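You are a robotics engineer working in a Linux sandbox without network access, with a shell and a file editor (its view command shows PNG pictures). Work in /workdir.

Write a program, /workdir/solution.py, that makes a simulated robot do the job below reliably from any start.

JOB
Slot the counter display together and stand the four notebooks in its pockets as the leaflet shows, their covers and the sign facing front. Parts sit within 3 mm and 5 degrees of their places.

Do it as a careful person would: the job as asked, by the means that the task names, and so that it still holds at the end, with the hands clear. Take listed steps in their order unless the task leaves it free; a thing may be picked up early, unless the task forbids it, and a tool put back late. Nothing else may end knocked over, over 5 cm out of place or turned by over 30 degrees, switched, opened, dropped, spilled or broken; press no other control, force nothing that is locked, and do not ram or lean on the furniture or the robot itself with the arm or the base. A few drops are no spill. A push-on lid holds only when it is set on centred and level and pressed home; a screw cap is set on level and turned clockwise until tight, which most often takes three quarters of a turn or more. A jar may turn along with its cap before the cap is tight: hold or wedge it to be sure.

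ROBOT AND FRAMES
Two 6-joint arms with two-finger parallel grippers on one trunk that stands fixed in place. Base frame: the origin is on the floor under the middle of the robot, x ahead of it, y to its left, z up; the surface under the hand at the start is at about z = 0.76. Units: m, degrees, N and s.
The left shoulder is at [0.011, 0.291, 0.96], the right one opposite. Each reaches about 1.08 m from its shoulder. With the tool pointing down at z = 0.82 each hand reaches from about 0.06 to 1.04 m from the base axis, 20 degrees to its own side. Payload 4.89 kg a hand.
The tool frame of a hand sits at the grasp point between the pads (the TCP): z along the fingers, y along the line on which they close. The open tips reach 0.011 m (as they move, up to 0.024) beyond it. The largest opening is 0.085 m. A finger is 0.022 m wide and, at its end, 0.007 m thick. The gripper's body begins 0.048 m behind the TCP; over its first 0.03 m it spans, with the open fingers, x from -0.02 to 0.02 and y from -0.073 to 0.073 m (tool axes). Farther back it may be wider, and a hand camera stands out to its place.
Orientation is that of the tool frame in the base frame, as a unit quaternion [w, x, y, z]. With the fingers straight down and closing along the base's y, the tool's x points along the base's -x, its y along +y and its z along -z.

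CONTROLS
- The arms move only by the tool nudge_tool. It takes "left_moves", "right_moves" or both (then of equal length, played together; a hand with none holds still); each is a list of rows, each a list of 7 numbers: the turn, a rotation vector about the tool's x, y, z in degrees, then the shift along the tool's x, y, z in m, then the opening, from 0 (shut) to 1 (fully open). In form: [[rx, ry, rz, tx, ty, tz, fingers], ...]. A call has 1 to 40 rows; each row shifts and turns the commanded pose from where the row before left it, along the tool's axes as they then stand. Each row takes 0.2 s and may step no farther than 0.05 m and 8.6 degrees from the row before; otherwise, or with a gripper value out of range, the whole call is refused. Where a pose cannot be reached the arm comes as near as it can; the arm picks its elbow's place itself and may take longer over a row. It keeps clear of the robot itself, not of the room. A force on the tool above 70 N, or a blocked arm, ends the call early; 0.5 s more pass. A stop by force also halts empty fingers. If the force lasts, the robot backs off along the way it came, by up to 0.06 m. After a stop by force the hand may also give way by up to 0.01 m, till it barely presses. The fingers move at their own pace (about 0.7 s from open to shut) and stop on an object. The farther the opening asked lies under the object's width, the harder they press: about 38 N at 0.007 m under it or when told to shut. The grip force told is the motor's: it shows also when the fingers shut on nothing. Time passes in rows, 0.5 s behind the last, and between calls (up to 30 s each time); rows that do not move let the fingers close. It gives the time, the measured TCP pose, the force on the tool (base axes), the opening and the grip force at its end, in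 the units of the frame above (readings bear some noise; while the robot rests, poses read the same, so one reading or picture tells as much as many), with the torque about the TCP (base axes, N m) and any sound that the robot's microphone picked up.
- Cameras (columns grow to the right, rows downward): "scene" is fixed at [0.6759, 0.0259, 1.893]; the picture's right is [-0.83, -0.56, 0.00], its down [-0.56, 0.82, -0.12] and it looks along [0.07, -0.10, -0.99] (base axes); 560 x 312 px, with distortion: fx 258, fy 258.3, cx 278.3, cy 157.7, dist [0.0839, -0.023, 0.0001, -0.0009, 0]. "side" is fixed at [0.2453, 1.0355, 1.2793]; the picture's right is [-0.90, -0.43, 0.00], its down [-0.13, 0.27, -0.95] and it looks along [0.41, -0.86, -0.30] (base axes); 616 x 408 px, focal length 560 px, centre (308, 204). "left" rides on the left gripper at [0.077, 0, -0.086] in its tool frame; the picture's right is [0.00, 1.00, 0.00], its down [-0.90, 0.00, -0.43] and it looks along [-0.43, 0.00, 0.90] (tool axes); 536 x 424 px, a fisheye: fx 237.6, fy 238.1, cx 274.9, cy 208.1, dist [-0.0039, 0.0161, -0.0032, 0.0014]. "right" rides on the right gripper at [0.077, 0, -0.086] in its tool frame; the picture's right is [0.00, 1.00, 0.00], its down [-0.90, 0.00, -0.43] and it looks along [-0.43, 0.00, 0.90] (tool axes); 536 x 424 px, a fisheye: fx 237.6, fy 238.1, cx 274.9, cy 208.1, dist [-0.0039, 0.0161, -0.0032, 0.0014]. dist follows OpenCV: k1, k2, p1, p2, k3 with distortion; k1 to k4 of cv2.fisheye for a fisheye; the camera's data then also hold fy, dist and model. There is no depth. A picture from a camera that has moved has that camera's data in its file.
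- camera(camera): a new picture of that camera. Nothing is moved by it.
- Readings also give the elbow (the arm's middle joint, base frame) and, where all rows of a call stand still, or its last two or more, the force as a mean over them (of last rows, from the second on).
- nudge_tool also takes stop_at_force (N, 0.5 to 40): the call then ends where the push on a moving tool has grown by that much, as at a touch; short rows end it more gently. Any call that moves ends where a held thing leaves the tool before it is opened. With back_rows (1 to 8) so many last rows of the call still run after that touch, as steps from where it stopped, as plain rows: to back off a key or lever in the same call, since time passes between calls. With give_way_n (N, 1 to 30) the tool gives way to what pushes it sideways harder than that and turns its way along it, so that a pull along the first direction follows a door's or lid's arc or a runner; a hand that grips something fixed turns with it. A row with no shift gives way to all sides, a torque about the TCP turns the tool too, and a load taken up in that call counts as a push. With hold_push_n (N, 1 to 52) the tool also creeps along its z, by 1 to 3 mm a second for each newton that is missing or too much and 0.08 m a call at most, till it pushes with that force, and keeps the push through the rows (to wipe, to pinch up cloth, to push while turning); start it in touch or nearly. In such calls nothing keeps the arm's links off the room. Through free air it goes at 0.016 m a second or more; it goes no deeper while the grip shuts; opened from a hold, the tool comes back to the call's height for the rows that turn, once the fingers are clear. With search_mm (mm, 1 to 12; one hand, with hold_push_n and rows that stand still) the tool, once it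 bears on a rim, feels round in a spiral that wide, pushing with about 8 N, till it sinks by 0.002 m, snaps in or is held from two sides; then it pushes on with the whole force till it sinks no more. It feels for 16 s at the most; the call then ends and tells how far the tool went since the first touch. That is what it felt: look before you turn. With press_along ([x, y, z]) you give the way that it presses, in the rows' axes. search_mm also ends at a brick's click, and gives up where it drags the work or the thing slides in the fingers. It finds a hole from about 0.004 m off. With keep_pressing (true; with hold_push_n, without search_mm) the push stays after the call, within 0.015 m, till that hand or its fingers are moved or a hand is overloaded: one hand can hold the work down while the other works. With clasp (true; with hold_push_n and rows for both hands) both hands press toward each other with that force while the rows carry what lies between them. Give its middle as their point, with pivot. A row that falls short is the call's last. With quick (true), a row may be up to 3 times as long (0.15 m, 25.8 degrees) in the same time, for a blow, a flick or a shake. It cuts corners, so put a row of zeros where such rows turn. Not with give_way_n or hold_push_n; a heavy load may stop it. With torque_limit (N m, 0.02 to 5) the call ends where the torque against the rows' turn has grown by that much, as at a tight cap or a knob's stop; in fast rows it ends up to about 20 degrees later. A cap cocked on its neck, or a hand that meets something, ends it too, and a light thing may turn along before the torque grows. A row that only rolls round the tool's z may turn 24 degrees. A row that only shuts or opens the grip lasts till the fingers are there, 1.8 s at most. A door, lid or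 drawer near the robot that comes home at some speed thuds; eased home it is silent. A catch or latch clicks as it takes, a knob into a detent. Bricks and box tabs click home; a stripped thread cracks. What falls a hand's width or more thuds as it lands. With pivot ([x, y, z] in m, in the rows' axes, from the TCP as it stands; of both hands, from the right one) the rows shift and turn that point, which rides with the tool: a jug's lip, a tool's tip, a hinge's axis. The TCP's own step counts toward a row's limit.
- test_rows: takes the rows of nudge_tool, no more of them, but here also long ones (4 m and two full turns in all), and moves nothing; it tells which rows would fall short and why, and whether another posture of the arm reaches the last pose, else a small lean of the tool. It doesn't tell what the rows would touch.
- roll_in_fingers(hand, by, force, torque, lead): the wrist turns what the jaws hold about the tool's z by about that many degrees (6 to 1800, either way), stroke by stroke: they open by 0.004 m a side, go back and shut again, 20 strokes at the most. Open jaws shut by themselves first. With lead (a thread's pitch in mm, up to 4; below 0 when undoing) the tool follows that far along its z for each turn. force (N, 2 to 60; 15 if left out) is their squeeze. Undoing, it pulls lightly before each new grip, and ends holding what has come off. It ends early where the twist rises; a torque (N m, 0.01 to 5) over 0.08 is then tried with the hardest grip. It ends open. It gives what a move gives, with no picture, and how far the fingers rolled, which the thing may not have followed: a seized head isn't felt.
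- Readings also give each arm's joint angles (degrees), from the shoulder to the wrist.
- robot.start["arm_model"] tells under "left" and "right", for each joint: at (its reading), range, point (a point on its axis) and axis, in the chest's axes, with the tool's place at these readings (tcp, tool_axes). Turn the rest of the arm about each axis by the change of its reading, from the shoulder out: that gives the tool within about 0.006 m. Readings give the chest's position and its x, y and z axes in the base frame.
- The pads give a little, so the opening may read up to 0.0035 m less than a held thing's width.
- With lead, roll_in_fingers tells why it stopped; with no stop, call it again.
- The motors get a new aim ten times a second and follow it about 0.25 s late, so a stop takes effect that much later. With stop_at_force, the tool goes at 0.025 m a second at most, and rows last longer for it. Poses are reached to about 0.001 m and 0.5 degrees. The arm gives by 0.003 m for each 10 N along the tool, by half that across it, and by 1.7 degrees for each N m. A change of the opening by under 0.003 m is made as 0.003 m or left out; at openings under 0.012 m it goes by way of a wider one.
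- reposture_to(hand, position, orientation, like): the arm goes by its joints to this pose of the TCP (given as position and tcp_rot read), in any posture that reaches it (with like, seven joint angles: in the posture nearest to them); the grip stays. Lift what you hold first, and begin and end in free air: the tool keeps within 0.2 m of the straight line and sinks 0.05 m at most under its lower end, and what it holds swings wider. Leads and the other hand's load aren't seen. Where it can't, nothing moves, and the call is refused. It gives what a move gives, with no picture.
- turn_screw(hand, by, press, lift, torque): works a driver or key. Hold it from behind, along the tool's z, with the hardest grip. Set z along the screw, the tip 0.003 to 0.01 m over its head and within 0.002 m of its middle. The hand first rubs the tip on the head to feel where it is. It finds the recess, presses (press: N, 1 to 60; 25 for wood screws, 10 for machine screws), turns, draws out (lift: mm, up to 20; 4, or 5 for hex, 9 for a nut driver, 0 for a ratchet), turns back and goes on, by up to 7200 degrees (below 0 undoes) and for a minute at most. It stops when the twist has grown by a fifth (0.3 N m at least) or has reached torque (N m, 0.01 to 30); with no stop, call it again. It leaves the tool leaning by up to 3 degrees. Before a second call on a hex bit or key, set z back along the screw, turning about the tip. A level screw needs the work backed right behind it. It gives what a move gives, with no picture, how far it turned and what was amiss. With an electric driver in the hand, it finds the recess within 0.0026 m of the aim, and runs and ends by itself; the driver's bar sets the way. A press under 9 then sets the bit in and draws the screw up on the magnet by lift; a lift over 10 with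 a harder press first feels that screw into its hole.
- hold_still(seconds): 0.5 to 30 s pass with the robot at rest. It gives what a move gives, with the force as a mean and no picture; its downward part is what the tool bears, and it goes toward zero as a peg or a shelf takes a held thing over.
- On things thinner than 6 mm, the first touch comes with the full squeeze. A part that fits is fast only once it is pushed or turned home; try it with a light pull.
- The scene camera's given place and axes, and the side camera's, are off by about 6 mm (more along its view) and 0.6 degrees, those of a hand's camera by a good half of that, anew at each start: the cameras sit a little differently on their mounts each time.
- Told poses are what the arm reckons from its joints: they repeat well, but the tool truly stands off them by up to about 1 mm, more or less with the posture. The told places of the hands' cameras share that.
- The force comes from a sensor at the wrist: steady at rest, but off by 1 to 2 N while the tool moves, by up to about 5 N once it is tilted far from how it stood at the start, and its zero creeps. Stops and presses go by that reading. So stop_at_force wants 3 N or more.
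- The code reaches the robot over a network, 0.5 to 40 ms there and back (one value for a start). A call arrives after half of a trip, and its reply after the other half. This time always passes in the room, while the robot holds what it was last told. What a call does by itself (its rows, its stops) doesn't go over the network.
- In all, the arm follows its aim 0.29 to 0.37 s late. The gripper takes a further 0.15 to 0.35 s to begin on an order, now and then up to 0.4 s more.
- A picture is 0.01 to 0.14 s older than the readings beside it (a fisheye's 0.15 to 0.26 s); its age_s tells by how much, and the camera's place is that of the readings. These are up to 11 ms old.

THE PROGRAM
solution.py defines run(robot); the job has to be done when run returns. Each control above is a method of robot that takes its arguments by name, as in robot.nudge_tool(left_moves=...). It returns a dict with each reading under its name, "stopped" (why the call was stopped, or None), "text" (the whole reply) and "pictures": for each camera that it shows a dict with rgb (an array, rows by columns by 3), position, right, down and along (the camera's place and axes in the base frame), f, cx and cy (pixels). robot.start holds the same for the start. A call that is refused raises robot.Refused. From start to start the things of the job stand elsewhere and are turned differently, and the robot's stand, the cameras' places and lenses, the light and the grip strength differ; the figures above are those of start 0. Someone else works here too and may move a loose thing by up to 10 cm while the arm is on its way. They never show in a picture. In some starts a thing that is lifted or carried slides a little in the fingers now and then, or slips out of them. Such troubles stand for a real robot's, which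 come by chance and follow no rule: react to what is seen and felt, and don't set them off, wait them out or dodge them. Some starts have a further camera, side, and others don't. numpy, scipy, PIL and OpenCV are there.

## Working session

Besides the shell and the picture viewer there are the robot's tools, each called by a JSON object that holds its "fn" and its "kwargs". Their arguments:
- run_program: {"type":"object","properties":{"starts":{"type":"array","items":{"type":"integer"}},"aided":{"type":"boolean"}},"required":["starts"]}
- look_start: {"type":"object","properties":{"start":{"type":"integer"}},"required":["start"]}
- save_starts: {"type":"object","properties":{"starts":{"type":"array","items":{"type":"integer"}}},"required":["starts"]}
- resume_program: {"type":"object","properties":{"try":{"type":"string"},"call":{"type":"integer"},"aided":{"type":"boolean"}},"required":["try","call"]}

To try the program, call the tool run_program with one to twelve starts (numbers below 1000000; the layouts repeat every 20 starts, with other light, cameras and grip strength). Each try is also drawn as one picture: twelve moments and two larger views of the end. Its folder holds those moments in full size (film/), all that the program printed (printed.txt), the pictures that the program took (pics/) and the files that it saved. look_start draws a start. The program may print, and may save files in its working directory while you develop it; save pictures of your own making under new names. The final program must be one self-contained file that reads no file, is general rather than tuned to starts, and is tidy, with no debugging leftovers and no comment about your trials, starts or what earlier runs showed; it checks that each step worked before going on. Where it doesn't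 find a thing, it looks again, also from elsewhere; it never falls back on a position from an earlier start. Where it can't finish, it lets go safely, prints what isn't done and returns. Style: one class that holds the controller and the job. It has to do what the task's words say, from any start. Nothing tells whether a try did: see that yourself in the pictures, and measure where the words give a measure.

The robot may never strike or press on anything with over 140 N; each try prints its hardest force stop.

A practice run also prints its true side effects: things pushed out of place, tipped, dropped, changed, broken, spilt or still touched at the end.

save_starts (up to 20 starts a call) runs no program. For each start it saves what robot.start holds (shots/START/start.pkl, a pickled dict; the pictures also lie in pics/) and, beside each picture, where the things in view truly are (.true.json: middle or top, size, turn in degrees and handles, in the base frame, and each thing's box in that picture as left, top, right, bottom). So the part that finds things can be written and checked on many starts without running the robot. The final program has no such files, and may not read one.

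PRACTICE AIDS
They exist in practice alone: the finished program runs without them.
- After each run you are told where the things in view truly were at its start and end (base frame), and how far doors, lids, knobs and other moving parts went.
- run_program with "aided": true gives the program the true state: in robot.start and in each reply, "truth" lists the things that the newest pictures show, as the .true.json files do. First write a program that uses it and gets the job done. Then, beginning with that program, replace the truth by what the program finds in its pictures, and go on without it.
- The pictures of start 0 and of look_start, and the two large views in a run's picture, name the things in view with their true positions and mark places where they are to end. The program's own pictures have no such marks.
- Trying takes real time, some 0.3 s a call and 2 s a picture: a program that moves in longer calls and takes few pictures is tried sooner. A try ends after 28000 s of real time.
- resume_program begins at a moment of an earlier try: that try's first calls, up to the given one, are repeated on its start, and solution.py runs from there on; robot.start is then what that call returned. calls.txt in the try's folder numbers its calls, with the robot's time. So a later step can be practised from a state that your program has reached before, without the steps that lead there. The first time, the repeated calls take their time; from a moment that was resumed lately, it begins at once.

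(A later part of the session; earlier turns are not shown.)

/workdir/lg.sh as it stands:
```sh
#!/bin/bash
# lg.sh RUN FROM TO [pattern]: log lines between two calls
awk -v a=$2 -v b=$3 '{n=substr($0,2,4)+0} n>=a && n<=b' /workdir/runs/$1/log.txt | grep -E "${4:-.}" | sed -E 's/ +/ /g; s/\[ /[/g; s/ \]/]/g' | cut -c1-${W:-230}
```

```bash
cd /workdir && W=250 ./lg.sh 046_start114 255 510; cat runs/046_start115/printed.txt | tail -5; ls runs/046_start116 runs/046_start119 runs/046_start129 | wc -l
```

```text
[257 770s] hold tall panel vs seat [0.16 -0.33 74.06] [-0.19 -0.09 -0.26] | in hand [0.23 0.19 -0.07] [0.02 -0.04 -0.01] | holder [0.13 -0.06 -0.09] [0. -0.03 0.] sup 0.84 0.71 case 43
[258 775s] lower 4 vs seat [0.72 0.04 61.76] [-0.11 -0.17 -0.26] dF [-0.6 -0.3 1.7]
[259 779s] lower 13 vs seat [3.56 0.07 28.47] [0.05 -0.49 -0.26] dF [0.7 -1.8 0.1]
[262 790s] way left tall panel z [-0. -0.21 -0.98] y [-0. 0.98 -0.21] tip [-0. 112.47 124.9] room [30. 30. 24.04]
[264 797s] way right tall panel z [-0. 0.21 -0.98] y [-0. 0.98 0.21] tip [-0. -112.47 124.9] room [30. 30. 24.35]
[269 815s] send left 21 {'stop_at_force': 40} err [-0.2 1.37 -9.22] [-0.15 -0.61 0.04] F [-0.7 9.4 19.6] gap 0.0 []
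[269 815s] send right 21 {'stop_at_force': 40} err [0.23 3.94 -9.54] [-0.26 -0.42 -0.08] F [-0.3 3.9 21.3] gap 0.0 []
[269 815s] press [-0. 0. -9.] [0.42 0.76] left 0.4 d [0.2 3.25] F [-0.7 9.4 19.6] right 0.8 d [-0.23 1.86] F [-0.3 3.9 21.3] 
[271 820s] === MOVE green notebook to base right x 0 z 0 lean 0 flip 1 cost 0.05
[276 835s] locate notebook rack True agree [0.76 0.74] sup [0.6 0.84 0.79 0.77 0.68] moved [-0.3 -1.17 1.03] [-0.01 0.03 0.69] vs truth [-2.31 -1.01 0.33] yaw 0.5 tilt 0 case 44
[279 844s] locate notebook rack True agree [0.76 0.7] sup [0.58 0.78 0.7 0.72 0.8] moved [-0.33 0.61 -0.54] [0.04 -0.04 -0.37] vs truth [-1.63 -0.9 -0.21] yaw 0.2 tilt 0 case 45
[282 851s] grip right x 0 z 0 lean 0 flip 1 gap 7.0 force 29.5 final True
[287 870s] hold green notebook vs seat [-3.13 -0.39 125.94] [0.01 -0.33 -0.05] | in hand [0.45 0.14 0.51] [0.1 -0.28 -0.04] | holder [-0.04 -3.7 -0.44] [-0.06 0.09 -0.27] sup 0.82 0.82 case 46
[290 874s] hold green notebook vs seat [-0.82 -0.04 82.68] [0.07 0.27 -0.1] | in hand [0.42 -0.28 -0.15] [-0.08 -0.02 0.07] | holder [-0.11 0.42 0.04] [0.03 -0.02 0.04] sup 0.75 0.81 case 47
[291 878s] lower 4 vs seat [-0.52 0.09 70.98] [0.07 0.27 -0.1] dF [-0.2 -0.3 0.]
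[292 881s] lower 4 vs seat [-0.32 -1.17 51.88] [-0.09 0.27 0.06] dF [0.6 0.2 -0.2]
[294 886s] lower 4 vs seat [2.31 -0.13 39.58] [0.15 -0.14 0.06] dF [0.3 0. 0.9]
[294 886s] !!! get_past True
[295 891s] lower 4 vs seat [2.41 -0.03 0.08] [0.15 -0.14 0.06] dF [0.1 0.8 1.2]
[300 898s] seated green notebook True [-0.32 -0.84 0.07] [0.09 -0.33 -0.08] sup 0.83 vs truth [-0.5 -1.78 -0.82] yaw -0.1 tilt 0 case 48
[300 898s] === MOVE red notebook to base right x 0 z -4 lean -15 flip 1 cost 0.19
[304 912s] locate notebook rack True agree [0.64 0.68] sup [0.7 0.76 0.72 0.67] moved [0.54 1.26 -0.22] [-0.04 0.03 -0.35] vs truth [-0.64 -1.89 -0.43] yaw -0.2 tilt 0 case 49
[307 921s] locate notebook rack True agree [0.59 0.67] sup [0.53 0.69 0.77 0.77] moved [-0.44 -0.87 0.62] [-0.01 -0. 0.3] vs truth [-1.28 -1.15 0.19] yaw 0.1 tilt 0 case 50
[310 931s] grip right x 0 z -4 lean -15 flip 1 gap 7.0 force 28.9 final True
[317 956s] hold red notebook vs seat [0.65 0.38 123.8] [0.04 -0.84 0.05] | in hand [1.09 -0.14 -0.82] [-0.03 -0.81 -0.15] | holder [-0.4 -0.09 -0.03] [0. -0.03 -0.05] sup 0.81 0.83 case 51
[320 962s] hold red notebook vs seat [0.54 0.71 82.49] [0.09 -0.16 0.02] | in hand [0.12 -0.18 -0.31] [-0.03 -0.09 0.08] | holder [0.06 -0.21 0.04] [-0.04 0.01 0.03] sup 0.82 0.77 case 52
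[321 966s] lower 4 vs seat [0.35 0.74 69.88] [0.01 -0.24 0.03] dF [-0.8 0.5 0.5]
[322 974s] lower 4 vs seat [0.67 0.42 0.08] [0.09 -0.32 0.02] dF [0.8 0. 0.6]
[326 979s] seated red notebook True [0.59 0.41 -0.22] [0.23 -0.29 0.12] sup 0.88 vs truth [-0.6 -1.61 -1.03] yaw 0.1 tilt 0 case 53
[326 979s] === MOVE purple notebook to base right x 0 z 0 lean 0 flip 1 cost 0.23
[330 994s] locate notebook rack True agree [0.88 0.75] sup [0.7 0.59 0.7] moved [0.32 0.41 -1.2] [0.04 0.03 -0.01] vs truth [-1.03 -1.6 -1.01] yaw 0.1 tilt 0 case 54
[333 1004s] locate notebook rack True agree [0.89 0.72] sup [0.55 0.8 0.81] moved [-0.34 -0.61 -0.33] [-0.05 -0.09 -0.04] vs truth [-1.44 -1.04 -1.34] yaw 0.1 tilt 0 case 55
[336 1011s] grip right x 0 z 0 lean 0 flip 1 gap 7.0 force 28.7 final True
[341 1028s] hold purple notebook vs seat [1.15 -0.1 121.62] [-0.23 -0.17 0.23] | in hand [0.92 0.04 1.53] [-0.02 -0.17 0.11] | holder [0.43 -0.27 -0.02] [0. -0.06 -0.08] sup 0.78 0.78 case 56
[344 1033s] hold purple notebook vs seat [0.42 1.04 77.73] [0.15 0.13 -0.42] | in hand [0.17 -0.25 -0.25] [0.07 -0.03 -0.13] | holder [-0.2 0.02 0.23] [-0. -0.01 0.02] sup 0.82 0.81 case 57
[347 1036s] hold purple notebook vs seat [-0.27 0.48 78.8] [0.13 0.1 0.07] | in hand [0.37 -0. 0.11] [-0.01 -0.02 -0.03] | holder [0.05 -0.05 -0.15] [0. -0.01 0.04] sup 0.79 0.81 case 58
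[348 1040s] lower 4 vs seat [-0.07 0.5 65.2] [0.13 0.1 -0.01] dF [-0.4 0.2 0.4]
[349 1047s] lower 4 vs seat [0.24 0.41 0.3] [0.13 -0.06 0.07] dF [0.4 -0.2 0.2]
[353 1053s] seated purple notebook True [0.03 0.21 0.16] [0.03 -0.21 0.25] sup 0.90 vs truth [-0.6 -1.26 -0.89] yaw 0.2 tilt 0 case 59
[353 1053s] === MOVE orange notebook to base right x 0 z 0 lean -15 flip 1 cost 0.50
[359 1071s] locate notebook rack True agree [0.82 0.73] sup [0.76 0.65] moved [0.62 0.81 0.97] [-0.02 0.08 -0.02] vs truth [-0.92 -1.94 -0.37] yaw 0.1 tilt 0 case 60
[362 1080s] locate notebook rack True agree [0.81 0.75] sup [0.68 0.72] moved [-0.26 -0.01 -0.] [-0.07 -0.03 -0.] vs truth [-0.81 -1.7 -0.37] yaw 0.1 tilt 0 case 61
[365 1087s] grip right x 0 z 0 lean -15 flip 1 gap 7.0 force 28.7 final True
[372 1110s] hold orange notebook vs seat [-0.39 0.74 120.49] [0.09 0.11 -0.15] | in hand [0.47 -0.14 0.75] [-0.06 -0.08 -0.1] | holder [-0.03 -0.33 0.27] [-0.03 0.01 -0.05] sup 0.81 0.82 case 62
[375 1115s] hold orange notebook vs seat [-0.16 0.71 78.1] [0.14 0.21 -0.2] | in hand [0.08 -0.12 0.33] [0.04 0.09 -0.03] | holder [-0.32 0.14 0.03] [-0.01 0. 0.01] sup 0.81 0.84 case 63
[376 1119s] lower 4 vs seat [0.45 0.34 64.9] [0.14 0.21 -0.2] dF [-0.1 0.1 0.]
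[377 1126s] lower 4 vs seat [2.05 0.85 0.6] [0.22 0.13 -0.21] dF [-0.4 0. 1.1]
[382 1133s] seated orange notebook True [1.43 -1.56 0.03] [-0.23 0.03 0.2] sup 0.76 vs truth [-1.14 -0.76 -1.15] yaw 0.2 tilt 0 case 64
[382 1133s] === MOVE sign to base left x 0 z -32 lean 15 flip 1 cost 0.25
[385 1146s] locate panel rack True agree [0.86 0.72] sup [0.76 0.68] moved [0.44 0.72 0.33] [0.03 -0.04 0.01] vs truth [0.45 -0.44 -0.94] yaw 0.1 tilt 0 case 65
[389 1156s] locate panel rack True agree [0.88 0.73] sup [0.55 0.86] moved [-0.51 4.93 -0.48] [-0.01 0.01 0.03] vs truth [4.87 -2.69 -1.42] yaw 0.1 tilt 0 case 66
[392 1164s] grip left x 0 z -32 lean 15 flip 1 gap 3.8 force 25.8 final True
[397 1184s] hold sign vs seat [-0.94 0.52 125.31] [0.16 -0.02 -0.13] | in hand [-0.95 -0.01 0.62] [0.04 -0.01 0.01] | holder [-0.43 0.51 0.38] [0.04 0.07 0.33] sup 0.87 0.74 case 67
[400 1188s] hold sign vs seat [0.19 0.11 82.94] [0.14 -0.04 -0.15] | in hand [-0.52 0.18 -0.14] [-0.01 -0.03 -0.01] | holder [0.49 0.49 -0.07] [-0.01 -0.01 0.01] sup 0.88 0.71 case 68
[401 1192s] lower 4 vs seat [0.41 0.64 70.74] [0.14 -0.04 -0.15] dF [-0.4 0.1 -0.4]
[402 1200s] send left 31 {'stop_at_force': 13} err [1.61 0.03 -3.32] [-0.02 0.09 0.07] F [2.1 0.7 7.7] gap 3.8 []
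[402 1200s] lower 13 vs seat [1.33 0.32 1.43] [0.06 -0.12 -0.16] dF [0.8 0.2 7.]
[404 1207s] send left 20 {'stop_at_force': 4} err [-0.26 0.96 3.12] [-0.07 0.1 0.03] F [1.9 0. 1.5] gap 12.2 []
[406 1214s] way left sign z [-0. -0.21 -0.98] y [-0.01 0.98 -0.21] tip [30. 112.47 244.9] room [30. 30. 30.]
[408 1221s] way right sign z [-0. 0.21 -0.98] y [-0. 0.98 0.21] tip [30. -112.47 244.9] room [30. 30. 30.]
[413 1237s] send left 12 {'stop_at_force': 40} err [-0.26 0.28 -8.83] [0.22 -0.19 0.23] F [0.2 5. 18.5] gap 0.0 []
[413 1237s] send right 12 {'stop_at_force': 40} err [0.62 3.39 -9.15] [-0.36 -0.35 -0.43] F [2.5 4.1 17.3] gap 0.0 []
[413 1237s] press [-0. 0. -9.] [0.03 0.35] left 0.0 d [0.27 2.1] F [0.2 5. 18.5] right 0.4 d [-0.6 1.41] F [2.5 4.1 17.3] 
[415 1241s] === SETTLE
[416 1241s] before left cheek [0. -1. 0.] tilt 2 [0.764, 0.86]
[416 1241s] before middle cheek [0. -1. 0.] tilt 1 [0.764, 0.86]
[416 1241s] before right cheek [0. -1. 0.] tilt 1 [0.764, 0.86]
[416 1241s] before low panel [0. 0. 1.5] tilt 2 [0.78, 0.838]
[416 1241s] before medium panel [0. -1. -0.] tilt 1 [0.78, 0.86]
[416 1241s] before tall panel [0. -1. 2.5] tilt 1 [0.783, 0.888]
[416 1241s] before green notebook [-0.75 0.5 0.] tilt 0 [0.78, 0.926]
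[416 1241s] before red notebook [0.25 -0.5 0.] tilt 0 [0.78, 0.926]
[416 1241s] before purple notebook [3.25 -0.5 0.] tilt 3 [0.81, 0.956]
[416 1241s] before orange notebook [-0.75 -2.5 0.] tilt 0 [0.81, 0.956]
[416 1241s] before sign [0. -1. 0.5] tilt 0 [0.78, 1.005]
[416 1241s] way left tall panel z [0. -0.47 -0.88] y [0.49 0.77 -0.41] tip [-0. 112.99 124.47] room [17.91 9.67 7.51]
[417 1246s] way right tall panel z [-0. 0.47 -0.88] y [-0.5 0.76 0.41] tip [-0. -112.99 124.47] room [17.92 6.53 6.95]
[420 1257s] send left 11 {'stop_at_force': 40} err [-1.81 -2.17 -7.85] [0.1 -0.43 0.3] F [-0.1 3.4 16.9] gap 0.0 []
[420 1257s] send right 11 {'stop_at_force': 40} err [-1.51 2.98 -8.1] [-0.14 -0.62 -0.09] F [0.8 -0.3 17.7] gap 0.0 []
[420 1257s] press [-0. 0. -9.] [-0.11 0.18] left -0.1 d [0.49 1.22] F [-0.1 3.4 16.9] right 0.2 d [-0.16 -0.87] F [0.8 -0.3 17.7] 
[422 1261s] way left medium panel z [0. -0.56 -0.83] y [-0.01 0.83 -0.56] tip [-21. 113.13 99.24] room [23.11 7.19 7.15]
[423 1264s] way right medium panel z [-0. 0.56 -0.83] y [-0. 0.83 0.56] tip [-21. -113.13 99.24] room [23.11 7.23 7.19]
[426 1274s] send left 12 {'stop_at_force': 40} err [-0.45 -4.32 -7.13] [0.7 -0.22 0.18] F [-2.1 1.7 20.3] gap 0.0 []
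[426 1274s] send right 12 {'stop_at_force': 40} err [-0.57 4.19 -7.57] [-0.62 -0.37 -0.32] F [1.7 -1. 17.4] gap 0.0 []
[426 1274s] press [-0. 0. -9.] [-0.4 0.13] left -0.4 d [0.46 0.4] F [-2.1 1.7 20.3] right 0.1 d [0.59 -0.76] F [1.7 -1. 17.4] 
[428 1278s] way left low panel z [0. -0.56 -0.83] y [-0.01 0.83 -0.56] tip [-37. 113.13 74.24] room [23.13 7.19 7.15]
[429 1280s] way right low panel z [-0. 0.34 -0.94] y [-0.5 0.81 0.3] tip [-37. -112.75 74.73] room [15.71 5.83 5.86]
[432 1289s] send left 12 {'stop_at_force': 40} err [-1.01 -3.88 -7.14] [0.49 -0.77 0.35] F [-0.1 2.6 20.6] gap 0.0 []
[432 1289s] send right 12 {'stop_at_force': 40} err [-1.48 1.86 -7.99] [-0.18 -0.46 -0.04] F [0.7 0.9 17.5] gap 0.0 []
[432 1289s] press [-0. 0. -9.] [-0.39 -0.5] left -0.4 d [1.02 0.77] F [-0.1 2.6 20.6] right -0.5 d [0.37 -0.52] F [0.7 0.9 17.5] 
[438 1304s] locate base True agree [0.83 0.74] sup [0.63 0.82 0.62 0.51 0.83 0.7 0.75 0.69 0.71 0.53 0.39 0.56] moved [-0.22 -0.81 -0.25] [0.01 0.01 -0.1] vs truth [-0.9 -1.61 -1.14] yaw 0.2 tilt 0 case 69
[438 1304s] seated green notebook True [-0.83 -0.03 -0.08] [0.33 -0.02 -0.19] sup 0.68 vs truth [-0.23 -1.42 -1.2] yaw 0.0 tilt 0 case 70
[438 1304s] seated red notebook True [-0.66 -0.53 0.55] [0.16 0.38 1.57] sup 0.80 vs truth [-1.88 -1.07 -0.46] yaw 1.8 tilt 0 case 71
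[438 1304s] seated purple notebook False [0. -0. 0.] [0. 0. 0.] sup 0.70 vs truth [-4.72 -1.23 -1.19] yaw 0.2 tilt 3 case 72
[438 1304s] seated orange notebook True [-0.05 -0.34 0.38] [0.41 0.66 1.59] sup 0.78 vs truth [-0.95 0.01 -0.66] yaw 1.8 tilt 0 case 73
[440 1309s] locate base True agree [0.82 0.74] sup [0.55 0.77 0.57 0.55 0.88 0.74 0.8 0.68 0.69 0.46 0.56 0.49] moved [0.09 0.13 0.08] [0.06 -0.02 -0.12] vs truth [-0.85 -1.49 -1.01] yaw 0.1 tilt 0 case 74
[440 1309s] seated purple notebook False [-0. 0. 0.] [0. -0. -0.] sup 0.65 vs truth [-4.87 -1.09 -1.07] yaw 0.0 tilt 3 case 75
[444 1319s] locate base True agree [0.75 0.7] sup [0.55 0.87 0.5 0.55 0.73 0.68 0.77 0.65 0.69 0.34 0.49 0.54] moved [0.23 -0.5 -0.45] [-0.11 0.05 0.02] vs truth [-0.61 -1.91 -1.47] yaw 0.1 tilt 0 case 76
[444 1319s] seated purple notebook False [0. 0. 0.] [-0. 0. 0.] sup 0.66 vs truth [-4.54 -1.36 -1.45] yaw 0.1 tilt 3 case 77
[444 1319s] !!! mend purple notebook
[444 1319s] === MOVE purple notebook to base None x 0 z -146 lean 180 flip 0 cost inf
[454 1350s] locate base True agree [0.69 0.73] sup [0.82 0.9 0.62 0.44 0.73 0.83 0.85 0.79 0.59 0.48 0.54] moved [0.04 1.41 0.72] [0.08 0.02 0.06] vs truth [-0.57 -0.53 -0.78] yaw 0.1 tilt 0 case 78
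[454 1350s] locate cheek rack True agree [0.97 0.69] sup [0.69] moved [3.06 -1.12 -1.73] [-0.12 -0.03 0.1] vs truth [0.62 -1.25 -1.8] yaw 0.4 tilt 0 case 79
[454 1350s] !!! hunt purple notebook True at [754.73 -33.41 882.63] normal [1. -0.01 0.07] up [-0.07 0.01 1.] sup 0.67 vs truth [8.73 -0.41 -0.37] yaw -0.3 tilt 3 case 80
[454 1350s] !!! slide right [743.02 -33.04 981.67] [0.26 0. -0.97] [-250. 0. 0.] 0.004
[461 1409s] touch_down right [0.18 0.94 -1.37] [0.6 0.6 0.7]
[477 1460s] locate base True agree [0.77 0.72] sup [0.53 0.73 0.58 0.52 0.74 0.7 0.75 0.65 0.57 0.49 0.5] moved [0.15 0.35 -0.52] [0.13 -0.12 0.05] case 81
[477 1460s] locate cheek rack True agree [0.95 0.62] sup [0.63] moved [-1.92 -0.04 0.11] [0.06 0.01 -0.13] vs truth [-1.29 -1.39 -1.69] yaw 0.3 tilt 0 case 82
[477 1460s] !!! hunt purple notebook True at [739.97 -33.66 882.36] normal [1. -0.03 0.05] up [-0.05 -0. 1.] sup 0.66 vs truth [3.97 -0.66 -0.64] yaw -1.8 tilt 6 case 83
[482 1489s] locate base True agree [0.81 0.73] sup [0.6 0.81 0.55 0.67 0.82 0.66 0.81 0.73 0.42 0.53 0.36 0.62] moved [-1. -1.4 -0.04] [-0.12 0.02 -0.04] vs truth [-1.46 -1.59 -1.34] yaw 0.1 tilt 0 case 84
[482 1489s] seated purple notebook False [0. 0. 0.] [-0. 0. 0.] sup 0.70 vs truth [4.51 -1.2 -1.31] yaw 0.1 tilt 6 case 85
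[485 1496s] locate base True agree [0.81 0.73] sup [0.58 0.78 0.59 0.48 0.87 0.71 0.79 0.71 0.44 0.55 0.44 0.66] moved [0.48 -0.06 -0.04] [0.05 -0.01 -0.2] vs truth [-1. -1.7 -1.33] yaw -0.1 tilt 0 case 86
[485 1496s] seated purple notebook False [-0. 0. 0.] [0. 0. 0.] sup 0.77 vs truth [4.78 -1.31 -1.4] yaw -0.1 tilt 6 case 87
[487 1502s] locate base True agree [0.75 0.72] sup [0.53 0.86 0.51 0.61 0.73 0.65 0.78 0.67 0.4 0.47 0.55 0.64] moved [0.18 -0.34 -0.21] [-0.14 -0. 0.01] vs truth [-0.82 -1.96 -1.55] yaw -0.1 tilt 0 case 88
[487 1502s] seated purple notebook False [0. 0. 0.] [-0. -0. -0.] sup 0.63 vs truth [4.97 -1.34 -1.48] yaw -0.1 tilt 6 case 89
[487 1502s] !!! FAIL RuntimeError('the purple notebook does not sit right')
[487 1502s] === MOVE purple notebook to base None x 0 z -146 lean 180 flip 0 cost inf
[501 1546s] locate base True agree [0.71 0.7] sup [0.73 0.87 0.44 0.64 0.8 0.58 0.73 0.7 0.61 0.43 0.58] moved [0.21 1.17 0.73] [0.11 -0.01 0.09] vs truth [-0.62 -0.83 -0.8] yaw 0.0 tilt 0 case 90
[501 1546s] locate cheek rack True agree [0.95 0.71] sup [0.67] moved [-0.2 0.14 0.23] [-0.02 0.05 -0.16] vs truth [-1.49 -1.25 -1.47] yaw 0.1 tilt 0 case 91
[501 1546s] !!! hunt purple notebook True at [735.63 -38.83 882.25] normal [-0.99 0. -0.1] up [-0.1 0. 0.99] sup 0.82 vs truth [-0.37 -5.83 -0.75] yaw -0.0 tilt 6 case 92
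[501 1546s] take left faces F [1.1 0.2 2.7] [0.7 1.1 -0.5]
[504 1572s] sight True purple notebook [1.01 9.51 2.81] [1.96 4.09 0.58] match 0.58 sup 0.66 vs truth [-10.11 -4.8 1.05] yaw 0.2 tilt 6 case 93
[506 1576s] send left 8 {'stop_at_force': 6} err [-0.37 0.21 -14.72] [-0.08 0.18 -0.15] F [1.5 0.1 2.4] gap 19.8 stopped in row 5 (left hand): the force on the tool changed by as much as was asked; the commanded pose now li []
[507 1578s] missed gap 19.8
[507 1578s] !!! FAIL RuntimeError('the fingers missed the purple notebook')
[507 1578s] === MOVE purple notebook to base left x 0 z 0 lean 0 flip 1 cost 5.18
56
```

View /workdir/runs/046_start114/film.png

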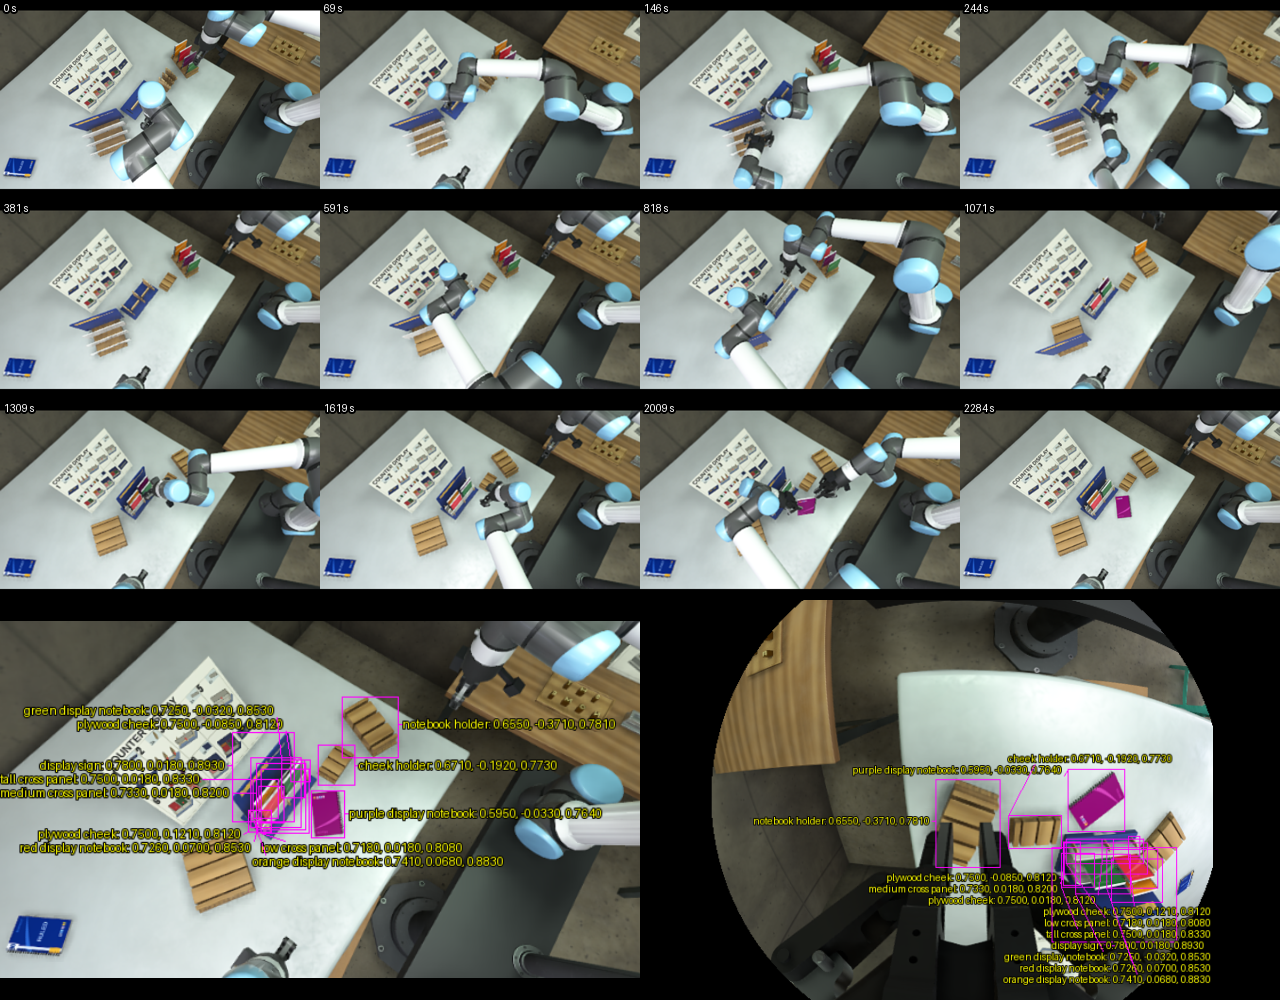

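```bash
cd /workdir && sed -n 330,590p src/d_ctl.py
```

```text
        for other in others:
            probes = np.insert(spots, 2, TABLE + 4 * MM, 1)
            local = carry(inverse(other.pose), probes)
            spots = spots[np.min([solid_distance(block, local) for block in other.shape.solids], 0) > 0.015]
        points = np.concatenate([carry(inverse(body.pose) @ m.pose, m.shape.skin[:, 0]) for m in members])
        colours = np.concatenate([m.shape.colours for m in members])
        pick = np.nonzero(~np.isin(colours, ("white", "any")) & (points[:, 2] > 10 * MM))[0]
        pick = np.random.default_rng(0).permutation(pick)[:120]
        poses = np.tile(turn("z", body.heading), (len(spots), 1, 1))
        poses[:, :3, 3] = np.insert(spots, 2, TABLE, 1)
        rough = sum(look_up(view, view.tints, [view.names.index(c) for c in colours[pick]],
                            points[pick], poses).mean(1) for view in views)
        trials = []
        count, yaws = (10, around(28, 4)) if body is self.leaflet else (3, around(60, 12))
        for _ in range(count):
            centre = spots[rough.argmax()]
            rough = np.where(np.linalg.norm(spots - centre, axis=1) < 0.08, -1, rough)
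            for yaw in yaws:
                relocate(body, shift(*centre, self.table) @ turn("z", body.heading + yaw), self.bodies)
                steps = lattice(around(0.048, 0.008), around(0.048, 0.008), [0], [0], [0], [0])
                trials.append((search(views, body, self.bodies, steps, coarse=True), body.pose))
        results = []
        for _, pose in sorted(trials, key=lambda trial: -trial[0])[:5]:
            relocate(body, pose, self.bodies)
            self.shuffle(views, body, 0.012, 9, coarse=True)
            results.append((self.shuffle(views, body, 0.004, 3), body.pose))
        score, pose = max(results, key=lambda result: result[0])
        relocate(body, pose, self.bodies)
        return score

    def shuffle(self, views, body, reach, angle, coarse=False):
        """Search about the present place of a thing that stands on the table."""
        steps = lattice(around(reach, reach / 3), around(reach, reach / 3), [0], [0], [0],
                        around(angle, angle / 3) * DEG)
        return search(views, body, self.bodies, steps, coarse=coarse)

    def freedoms(self, body):
        """How far a thing on the table, and each part in it, may be from where it is expected."""
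        heading = np.arctan2(body.pose[1, 0], body.pose[0, 0]) / DEG
        level = shift(*body.pose[:2, 3], self.table) @ turn("z", heading)
        return ([(body, spread((5, 5, 1), (0.15, 0.15, 3)), level)]
                + [(part, part.seat.play, part.seat.pose) for part in family(body, self.bodies)[1:]])

    def match(self, views, members):
        return agreement(views, members, self.bodies, STILL).mean()

    def fit(self, views, holder, free, reaches):
        """Fit a holder and its parts to the edges; a part that does not fit may be leaning."""
        members = family(holder, self.bodies)
        refine(views, members, self.bodies, free, reaches)
        doubtful = [part for part in members[1:] if part.support < 0.5 and part.shape.high[2] > 0.1]
        for part in doubtful:
            part.pose = holder.pose @ part.seat.pose
            search(views, part, self.bodies, leans(3 * part.seat.play[3] / DEG), shift(z=0.01))
        if doubtful:
            refine(views, members, self.bodies, free, reaches)

    def locate(self, views, body):
        """Bring the place of the base or a rack up to date; tell whether the views show it."""
        members = family(body, self.bodies)
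        before = [member.pose for member in members]
        for effort in range(3):
            if effort == 1:
                self.shuffle(views, body, 0.012, 6, coarse=True)
            elif effort == 2:
                self.find(views, body, near=body.pose[:3, 3])
            self.shuffle(views, body, 0.003, 0.9)
            self.fit(views, body, self.freedoms(body), (3, 2, 1.5, 1.5))
            if self.match(views, members) > GOOD_MATCH:
                return True
            for member, pose in zip(members, before):
                member.pose = pose
        return False

    def survey(self):
        """Find the base and the racks from above, from further places if need be."""
        for hand in HANDS:
            start = self.aim[hand]
            self.line(hand, frame(np.r_[start[:2, 3], max(1.15, start[2, 3])], start[:3, :3]), 0.03, 0)
        missing = [self.base] + self.racks
        for x, y, lean in ((0.58, 0.24, -10), (0.65, 0.4, 0), (0.5, 0.15, -20)):
            for hand in HANDS:
                self.line(hand, shift(x, y * SIDE[hand], 1.15) @ turn("y", lean) @ DOWN, 0.03, 4)
            views = [self.look(hand) for hand in HANDS]
            for body in list(missing):
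                members = family(body, self.parts)
                self.bodies += members
                if self.find(views, body) > FAIR_MATCH:
                    missing = [other for other in missing if other is not body]
                else:
                    del self.bodies[-len(members):]
            if not missing:
                return views
        raise RuntimeError("not found: " + ", ".join(body.name for body in missing))

    def calibrate(self, hand):
        """Work out how the camera sits on the hand from several views of the base."""
        base, mount, views = self.base, self.mounts[hand], []
        side = SIDE[hand]
        for yaw, lean, tilt in ((0, 0, 0), (0, -35, 0), (-70 * side, -10, 0), (-20 * side, 0, -30 * side),
                                (0, 10, 20 * side), (60 * side, 0, 0)):
            wish = turn("z", yaw) @ turn("y", lean) @ turn("x", tilt) @ DOWN
            views.append(self.look_at(hand, carry(base.pose, (0, 0, BASE_TOP * MM)), wish, 0.22))
        self.shuffle(views, base, 0.009, 2, coarse=True)
        level = frame(np.r_[base.pose[:2, 3], TABLE], base.pose[:3, :3])
        free = [(mount, spread(4, 0.4), np.eye(4)), (base, spread((10, 10, 2), (0.1, 0.1, 2)), level)]
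        refine(views, [base], self.bodies, free, (8, 6, 4, 3))
        free += [(view, spread(0.3, 0.05), np.eye(4)) for view in views]
        refine(views, [base], self.bodies, free, (2, 1.5, 1.5))
        if base.support < 0.5:
            mount.pose = np.eye(4)
            self.find(views[-1:], base, near=base.pose[:3, 3])
            raise RuntimeError(f"the {hand} camera does not see the base clearly")
        self.table = base.pose[2, 3]
        self.park(hand)
        return views

    def fit_stray(self, views, part, play, reaches=(3, 2, 1.5, 1.5), scales=()):
        """Fit a part that is in no seat to the edges, after searches at the scales; give its match."""
        for scale in scales:
            search(views, part, self.bodies, jitter(self.chance, scale * play, 300), part.middle, scale > 0.3)
        refine(views, [part], self.bodies, [(part, play, part.pose)], reaches)
        return self.match(views, [part])

    def likelihood(self, views, part):
        """How well a fallen part matches the views, covers what has its colour, and rests on something."""
        others, skin = self.besides(part), part.shape.skin[::1 + len(part.shape.skin) // 200, 0]
        balls = placed(part.pose, plate_balls(part.shape, 0))
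        rest = min([balls[:, 2].min() - self.table] + [body_clearance(balls, body) for body in others])
        return (self.match(views, [part]) - 15 * np.clip(abs(rest) - 3 * MM, 0, 0.02) - 120 * crossing(part, others)
                + 0.3 * evidence(views, part.colour, others, carry(part.pose, skin)).mean())

    def shows(self, views, part):
        return agreement(views, [part], self.bodies, STILL).min() > FAIR_MATCH and part.support > FAIR_MATCH

    def rockings(self, views, part, pose, axis):
        """The poses that match best when a plate is rocked about one of its axes and moved across it."""
        steps, results = np.zeros((221, 6)), []
        steps[:, [1, 2 if axis == "x" else 0]] = lattice(around(0.032, 0.004), around(0.024, 0.004))
        for angle in around(72, 6):
            part.pose = pose @ part.middle @ turn(axis, angle) @ inverse(part.middle)
            results.append((search(views, part, self.bodies, steps, part.middle, coarse=True), part.pose))
        return [pose for _, pose in sorted(results, key=lambda result: -result[0])[:3]]

    def hunt(self, views, part, spot):
        """Search near a spot for a fallen part, which may lie in any way; tell whether it shows."""
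        before, results = part.pose, []
        candidates = [*likely_poses(views, part, self.bodies, spot), *outlined_poses(views, part, spot)]
        self.bodies.append(part)

        def consider(pose, play, scales, favour=0.0):
            part.pose = pose
            self.fit_stray(views, part, play, scales=scales)
            score = self.likelihood(views, part) + 0.25 * self.shows(views, part) + favour
            results.append(Record(score=score, pose=part.pose, play=play))
            results.sort(key=lambda result: -result.score)

        for pose, play in candidates:
            consider(pose, play, (1, 0.7, 0.5, 0.3), 0.03 * (play is FLAT_PLAY))
        fall = carry(before, part.shape.skin[:, 0])[:, 2].min() - self.table
        consider(shift(z=-fall) @ before, FREE_PLAY, (3, 2, 1, 0.5, 0.3))
        for seat in (part.seat, part.home):
            consider(seat.on.pose @ seat.pose, FREE_PLAY, (0.5, 0.3))
            part.pose = seat.on.pose @ seat.pose @ shift(z=0.04)
            search(views, part, self.bodies, slides(28, 40, 4, 32, 4), part.middle, coarse=True)
            consider(part.pose, FREE_PLAY, (0.5, 0.3))
            consider(seat.on.pose @ seat.pose, 2 * seat.play, (), 0.07)
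        leaning = [result.pose for result in results if result.play is FREE_PLAY]
        for axis in "xz" if results[0].score < 1.25 else "":
            for pose in self.rockings(views, part, leaning[0], axis):
                consider(pose, FREE_PLAY, (0.5, 0.3))
        best, flipped = results[0], []
        for flip in (np.eye(4), turn("x", 180), turn("y", 180), turn("z", 180)):
            part.pose = best.pose @ part.middle @ flip @ inverse(part.middle)
            score = self.fit_stray(views, part, best.play, (4, 3, 2, 1.5)) + print_match(views, part, self.bodies)
            flipped.append((score - apart(before, part.pose)[1] / 9000, part.pose))
        part.pose, part.play = max(flipped, key=lambda result: result[0])[1], best.play
        self.fit_stray(views, part, part.play, (1.5,))
        if self.shows(views, part) and self.likelihood(views, part) > 0.25:
            return True
        part.pose, self.bodies = before, self.besides(part)
        return False

    def sight(self, views, part):
        """Bring the place of a part that is in no seat up to date; tell whether the views show it."""
        before, play = part.pose, np.maximum(part.play, spread(1, 0.3))
        for scales in ((), (1, 0.7, 0.5, 0.3), (3, 2, 1.5, 1, 0.7, 0.5, 0.3)):
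            if self.fit_stray(views, part, play, (4, 3, 2, 1.5), scales) > GOOD_MATCH and part.support > 0.5:
                return True
            part.pose = before
        return False

    # ------------------------------------------------------------ choosing a grasp

    def stand_off(self, part, grasp):
        """The tool pose, in the part's frame, from which the open fingers slide onto it."""
        skin = carry(inverse(grasp), part.shape.skin[:, 0])
        depth = 0.024 - skin[np.abs(skin[:, 0]) < 0.016, 2].min(initial=0.024)
        return grasp @ shift(z=-depth - 0.012)

    def sweep(self, part, pose, grasp, rise):
        """Tool poses on the way onto a part at a pose, and up with it."""
        tool, stand_off = pose @ grasp, pose @ self.stand_off(part, grasp)
        return np.array([between(tool, stand_off, share) for share in (0, 0.25, 0.5, 1)]
                        + [shift(z=rise * share) @ tool for share in (0.3, 0.6, 1)])

    def choose_grasp(self, part, grasps, places, hands=HANDS, beside=NOWHERE, fits=None):
        """The hand and the grasp that serve best at all places, each a pose of the part and a rise.

        beside has balls, in the part's frame, that the hand has to keep off; fits is a further test."""
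        poses, gap = grasps.poses, grasps.opening
        stations = [station for pose, rise in places for station in (pose, shift(z=rise) @ pose)]
        from_above = np.all([(pose @ poses)[:, 2, 2] < 0.05 for pose, _ in places], 0)
        costs = []
        for hand in hands if len(poses) else ():
            solved = [solve_joints(self.arms[hand], station @ poses) for station in stations]
            ease = np.min([ease for _, ease in solved], 0)
            roll = np.max([np.abs(joints[:, 5]) for joints, _ in solved], 0)
            cost = grasps.costs + np.maximum(0, 35 - ease) / 25 + 0.03 * roll ** 2
            cost += 0.2 * (SIDE[hand] * (stations[0][1, 3] - stations[-1][1, 3]) < 0)
            costs += list(np.where((ease > 10) & from_above, cost, np.inf))
        order = np.argsort(costs)[:np.isfinite(costs).sum()]
        best = Record(cost=np.inf, hand=None)
        for first in range(0, len(order), 100):
            batch = order[first:first + 100]
            if costs[batch[0]] > best.cost:
                break
            local = placed(poses[batch % len(poses)], gripper_balls(gap))
            room = np.full(len(batch), 8 * MM)
            for pose, _ in places:
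                balls = np.concatenate([carry(pose, local[..., :3]), local[..., 3:]], -1)
                room = np.minimum(room, (balls[..., 2] - balls[..., 3]).min(1) - self.table)
                for body in self.besides(part):
                    if np.linalg.norm(body.pose[:2, 3] - pose[:2, 3]) < 0.45:
                        room = np.minimum(room, body_clearance(balls, body, 8 * MM))
            free = room > 3 * MM
            if free.any():
                room[free] = np.minimum(room[free], ball_clearance(local[free], beside, 0.016) / 2)
            for index, least in zip(batch, room):
                if least > 3 * MM and costs[index] + 60 * (8 * MM - least) < best.cost:
                    hand, grasp = hands[index // len(poses)], poses[index % len(poses)]
                    tools = np.concatenate([self.sweep(part, pose, grasp, rise) for pose, rise in places])
                    joints, ease = solve_joints(self.arms[hand], tools)
                    least = min(least, self.clearances(hand, joints, gap, NOWHERE, part).min())
                    cost = costs[index] + 60 * (8 * MM - least)
                    if least > 3 * MM and ease.min() > 10 and cost < best.cost and (not fits or fits(hand, grasp)):
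                        best = Record(cost=cost, hand=hand, grasp=grasp, kind=grasps, final=False)
        return best

    def plan_grasp(self, part, seat, pose=None, **limits):
        """The hand and the grasp that serve best where the part is and, if any does, in the seat too."""
        start = (part.pose if pose is None else pose, part.seat.hover if part.on else LIFT)
        plan = self.choose_grasp(part, part.faces, [start, (seat.on.pose @ seat.pose, seat.hover)], **limits)
        if plan.hand:
            plan.final = True
        else:
            plan = self.choose_grasp(part, part.faces, [start], **limits)
            plan.cost += HAND_OVER_COST
        return plan
```

```bash
cd /workdir && cat src/b_robot.py
```

```text
# ---------------------------------------------------------------- the robot's body

NOWHERE = np.array([[0.0, 0.0, -9.0, 0.0]])
LEVERS = np.array([0.8, 0.7, 0.5, 0.35, 0.3, 0.15])


def finger_tip(gap):
    """How far the finger tips reach beyond the TCP at this opening."""
    return -0.033 + np.sqrt(0.0575 ** 2 - (gap / 2 - 0.0057) ** 2)


TIP_CORNERS = lattice((-0.011, 0.011), (-0.0075, 0.0075), [finger_tip(0)])


@lru_cache(maxsize=None)
def gripper_balls(gap):
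    """The hand with its camera as balls (x, y, z, radius) in the tool frame."""
    tip, pad = finger_tip(gap), gap / 2
    knuckle = np.array([pad + 0.0075, tip - 0.0445])
    hinge = knuckle + (0.018, -0.0065)
    swing = 0.8 * (1 - gap / FULL_GAP) - 0.12
    crank = np.array([0.0306 + 0.0317 * np.cos(swing), -0.0835 + 0.0317 * np.sin(swing)])
    links = [((pad + 0.0037, tip - 0.0037), (pad + 0.0037, tip - 0.034), 0.011, 0.0042),
             ((pad + 0.007, tip - 0.011), knuckle + (0.005, 0), 0.0085, 0.005),
             (knuckle, hinge, 0.0135, 0.0075),
             ((0.0132, -0.0775), knuckle, 0.0195, 0.0068),
             (hinge, crank, 0.0135, 0.0075),
             ((0.0306, -0.0835), crank, 0.0135, 0.0095)]
    balls = []
    for start, end, half_width, radius in links:
        count = int(np.linalg.norm(np.subtract(end, start)) / (1.3 * radius)) + 2
        inner = half_width - 0.8 * radius
        for y, z in np.linspace(start, end, count):
            for x in np.linspace(-inner, inner, int(2 * inner / (1.4 * radius)) + 2):
                balls += [(x, y, z, radius), (x, -y, z, radius)]
    balls += [(0.029 * np.cos(a), 0.029 * np.sin(a), -0.071, 0.012) for a in np.arange(16) * np.pi / 8]
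    balls.append((0, 0, -0.085, 0.027))
    balls += [(0, 0, z, 0.042) for z in (-0.108, -0.125, -0.15)]
    balls += [(-0.03, 0, -0.125, 0.032), (0.055, 0, -0.115, 0.015), (0.086, 0, -0.104, 0.027)]
    return np.array(balls)


def arm_geometry(model, chest):
    """Joint axes and link sizes of an arm with three parallel joints between two others."""
    used = [i for i, axis in enumerate(model["axis"]) if np.linalg.norm(axis) > 0.5]
    points = carry(chest, np.array(model["point"])[used])
    axes = unit(np.array(model["axis"])[used] @ chest[:3, :3].T)
    u, _, v = np.linalg.svd(np.array(model["tool_axes"]).T)
    tool = chest @ frame(model["tcp"], u @ v)
    normal = axes[1]
    wrist = points[5] + tool[:3, 2] * ((points[4] - points[5]) @ tool[:3, 2])
    in_plane = np.eye(3) - np.outer(normal, normal)
    upper, lower = in_plane @ (points[2] - points[1]), in_plane @ (points[3] - points[2])
    return Record(used=used, points=points, axes=axes, tool=tool, upper=upper, lower=lower,
                  at=np.array(model["at"])[used] * DEG, limits=np.array(model["range"])[used] * DEG,
                  wrist=wrist, hand=(tool[:3, 3] - wrist) @ tool[:3, 2],
                  offset=(wrist - points[0]) @ normal, knuckle=(wrist - points[3]) @ axes[4])


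def forward(arm, joints):
    """Tool poses and the links' balls for a stack of joint angles."""
    pose = np.tile(np.eye(4), (len(joints), 1, 1))
    stages = []
    for i in range(6):
        step = to_pose(np.outer(joints[:, i] - arm.at[i], np.r_[0, 0, 0, arm.axes[i]]))
        step[:, :3, 3] = arm.points[i] - step[:, :3, :3] @ arm.points[i]
        pose = pose @ step
        stages.append(pose)
    point, normal, down = arm.points, arm.axes[1], arm.tool[:3, 2]
    outward = normal * np.sign(arm.offset)
    elbow = point[1] + arm.upper
    links = [(1, point[1], elbow, 7, 0.065), (2, elbow, point[2], 2, 0.07),
             (2, point[2], point[3], 8, 0.05),
             (2, point[3] - 0.03 * outward, point[4], 4, 0.052),
             (3, point[4] - 0.025 * np.sign(arm.knuckle) * arm.axes[4], arm.wrist, 4, 0.052),
             (4, arm.wrist - 0.025 * down, arm.wrist + 0.06 * down, 3, 0.052)]
    balls = [np.concatenate([carry(stages[stage], np.linspace(a, b, count)),
                             np.full((len(joints), count, 1), radius)], 2)
             for stage, a, b, count, radius in links]
    return pose @ arm.tool, np.concatenate(balls, 1)


def angle_about(axis, first, second):
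    along = np.sum(first * axis, -1) * np.sum(second * axis, -1)
    return np.arctan2(np.sum(np.cross(first, second) * axis, -1),
                      np.sum(first * second, -1) - along)


def spun(axis, angles, vectors):
    return Rotation.from_rotvec(axis * angles[:, None]).apply(vectors)


def solve_joints(arm, poses):
    """Joint angles (in the posture of the start) for a stack of tool poses, and their ease.

    The ease is the least distance, in degrees, from a joint's limit or a singular posture;
    it is negative where the pose is out of reach."""
    axes, down = arm.axes, poses[:, :3, 2]
    wrist = poses[:, :3, 3] - arm.hand * down

    def heading(place):
        offset = place - arm.points[0]
        radius = np.linalg.norm(np.cross(offset, axes[0]), axis=-1)
        side = np.sign(np.cross(axes[0], arm.lower) @ axes[1])
        return (angle_about(axes[0], arm.wrist - arm.points[0], offset)
                - side * np.arcsin(np.clip(arm.offset / radius, -1, 1)))

    pan = heading(wrist) - heading(arm.wrist)
    wrist = spun(axes[0], -pan, wrist - arm.points[0]) + arm.points[0]
    down, across = spun(axes[0], -pan, down), spun(axes[0], -pan, poses[:, :3, 0])
    normal, down0 = axes[1], arm.tool[:3, 2]
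    swivel = unit(np.cross(normal, down)) * np.sign(np.cross(normal, down0) @ axes[4])
    reach = wrist - arm.knuckle * swivel - arm.points[1]
    reach -= np.outer(reach @ normal, normal)
    a, b = np.linalg.norm(arm.upper), np.linalg.norm(arm.lower)
    cosine = (np.sum(reach ** 2, 1) - a * a - b * b) / (2 * a * b)
    bend0 = angle_about(axes[2], arm.upper, arm.lower)
    bend = np.sign(bend0) * np.arccos(np.clip(cosine, -1, 1)) - bend0
    lift = angle_about(normal, arm.upper + spun(axes[2], bend, arm.lower), reach)
    pitch = angle_about(normal, axes[4], swivel)
    nod = (pitch - lift - bend * (axes[2] @ normal)) * (axes[3] @ normal)
    down, across = spun(normal, -pitch, down), spun(normal, -pitch, across)
    wag = angle_about(axes[4], down0, down)
    roll = angle_about(axes[5], arm.tool[:3, 0], spun(axes[4], -wag, across))
    centre = arm.limits.mean(1)
    joints = arm.at + np.stack([pan, lift, bend, nod, wag, roll], 1)
    joints = (joints - centre + np.pi) % (2 * np.pi) - np.pi + centre
    ease = np.minimum(joints - arm.limits[:, 0], arm.limits[:, 1] - joints).min(1) / DEG
    ease = np.minimum(ease, np.arccos(np.abs(np.cos(joints[:, 4]))) / DEG - 12)
    return joints, np.where(cosine < 1, ease, -1)


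def placed(poses, balls):
    """Balls carried by a pose or by a stack of poses."""
    centres = carry(poses, balls[:, :3])
    return np.concatenate([centres, np.broadcast_to(balls[:, 3:], centres.shape[:-1] + (1,))], -1)


def plate_balls(shape, radius):
    """Balls along a plate's rim, and fewer on its faces."""
    rim = shape.skin[np.abs(shape.skin[:, 1, 1]) < 0.5, 0]
    return np.insert(np.concatenate([rim[::2], shape.skin[::23, 0]]), 3, radius, 1)


def body_clearance(balls, body, far=0.06):
    """The least distance to a body, up to far, from a set of balls or from each of a stack."""
    local = carry(inverse(body.pose), balls[..., :3])
    beyond = np.maximum(body.shape.low - local, local - body.shape.high)
    near = np.maximum(np.maximum(beyond[..., 0], beyond[..., 1]), beyond[..., 2]) - balls[..., 3] < far
    room = np.full(near.shape, far)
    if near.any():
        distances = [solid_distance(block, local[near]) for block in body.shape.solids]
        room[near] = np.minimum(far, np.min(distances, 0) - balls[near][:, 3])
    return room.min(-1)


def crossing(plate, bodies):
    """The area of a plate's middle plane that lies inside the bodies."""
    face = plate.shape.skin[plate.shape.skin[:, 1, 1] > 0.5, 0]
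    face = (face + np.random.default_rng(0).uniform(-SKIN / 2, SKIN / 2, face.shape)) * (1, 0, 1)
    points = np.insert(carry(plate.pose, face), 3, 0, 1)[:, None]
    return SKIN ** 2 * sum(np.sum(body_clearance(points, body) < -MM) for body in bodies)


def ball_clearance(balls, others, far=0.06):
    """The least distance to other balls, up to far, from a set of balls or from each of a stack."""
    def near(first, second):
        low, high = (second[:, :3] - second[:, 3:]).min(0), (second[:, :3] + second[:, 3:]).max(0)
        return np.maximum(low - first[..., :3], first[..., :3] - high).max(-1) - first[..., 3] < far

    room = np.full(balls.shape[:-1], far)
    others = others[near(others, balls.reshape(-1, 4))]
    close = near(balls, others) if len(others) else False
    if np.any(close):
        distances = (cdist(balls[close][:, :3], others[:, :3]) - others[:, 3]).min(1)
        room[close] = np.minimum(far, distances - balls[close][:, 3])
    return room.min(-1)


def find_way(start, goal, samples, free_between):
    """Corners of a free way between two sets of joint angles, grown from both ends; or None."""
    trees = [[start]], [[goal]]
    for sample in samples:
        chains = [min(tree, key=lambda chain: np.linalg.norm((chain[-1] - sample) * LEVERS))
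                  for tree in trees]
        linked = [free_between(chain[-1], sample) for chain in chains]
        if all(linked):
            way = chains[0] + [sample] + chains[1][::-1]
            for i in 2 * list(range(len(way) - 2, 0, -1)):
                if i < len(way) - 1 and free_between(way[i - 1], way[i + 1]):
                    del way[i]
            return way
        for tree, chain, link in zip(trees, chains, linked):
            if link:
                tree.append(chain + [sample])
    return None


def face_grasps(shape):
    """Tool poses, in a plate's frame, that pinch its faces; those on the middle of its top cost least."""
    block = shape.solids[0]
    size = block.high - block.low
    step = 6 * MM if size[0] < 0.1 else 10 * MM
    spots = lattice(around(block.high[0] + step, step), block.high[2] + 8 * MM
                    - np.arange(0, size[2] + 16 * MM, 4 * MM))
    pad = np.insert(lattice(middles(-0.011, 0.011, 4 * MM), middles(-0.0135, 0.024, 4 * MM)), 1, 0, 1)
    palm = np.array([(x, 0, -0.056) for x in around(0.04, 0.01)]
                    + [(x, 0, -0.068) for x in around(0.036, 0.012) + 0.084])
    poses, costs = [], []
    for lean, flip in lattice(np.arange(-180, 180, 15), (0, 180)):
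        tools = np.tile(turn("y", lean) @ DOWN @ turn("z", flip), (len(spots), 1, 1))
        tools[:, [0, 2], 3] = spots
        share = np.mean(solid_distance(block, carry(tools, pad)) < 0, 1)
        free = solid_distance(block, carry(tools, palm)).min(1) > 5 * MM
        entry = solid_distance(block, carry(tools, np.array([[0, 0, -0.012]])))[:, 0] > -8 * MM
        cost = 3 * np.maximum(0, 0.65 - share) + 0.5 * (abs(lean) * DEG + np.abs(spots[:, 0]) / block.high[0])
        keep = free & entry & (share > 0.33)
        poses.append(tools[keep])
        costs.append(cost[keep])
    return Record(poses=np.concatenate(poses), costs=np.concatenate(costs), width=size[1],
                  opening=size[1] + FINGER_ROOM, sink=0.0)


def edge_grasps(shape):
    """Tool poses that bring the open finger tips to a face of a plate, beside two opposite edges.

    From there they sink past the edges. Only a cheek's tab and a low enough panel fit between them."""
    if shape.high[0] < 0.046 + CELL:
        width, across, spots = 0.05, 0, [(0, 0, z * MM) for z in (4, 1)]
    else:
        width, across = shape.high[2], 90
        spots = [(x * MM, 0, width / 2) for x in (-80, -60, -40, 40, 60, 80) if width < FULL_GAP - 4 * MM]
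    opening = min(FULL_GAP, width + FINGER_ROOM)
    options = lattice(range(len(spots)), (-90, 90), (-90, 90), around(30, 10))
    poses = [frame(spots[int(spot)]) @ turn("y", across) @ turn("x", face) @ turn("z", flip)
             @ shift(z=-shape.high[1] - 0.011 * abs(np.sin(lean * DEG))) @ turn("y", lean)
             @ shift(z=-finger_tip(opening))
             for spot, face, flip, lean in options]
    return Record(poses=np.reshape(poses, (-1, 4, 4)), costs=np.abs(options[:, 3]) / 30, width=width,
                  opening=opening, sink=8 * MM)


def tip_pose(lean, yaw, toward):
    """A shut hand that leans away from a thing which lies along x, before (1) or behind (-1) it.

    The tip's corner nearest to the thing is at the origin; with the thing before it, the hand is
    raised till its lowest corner is level with the origin."""
    tool = turn("y", -toward * lean) @ turn("z", yaw) @ DOWN
    corners = carry(tool, TIP_CORNERS)
    x, _, z = corners[np.argmax(toward * corners[:, 0])]
    return shift(-x, 0, -(corners[:, 2].min() if toward > 0 else z)) @ tool
```

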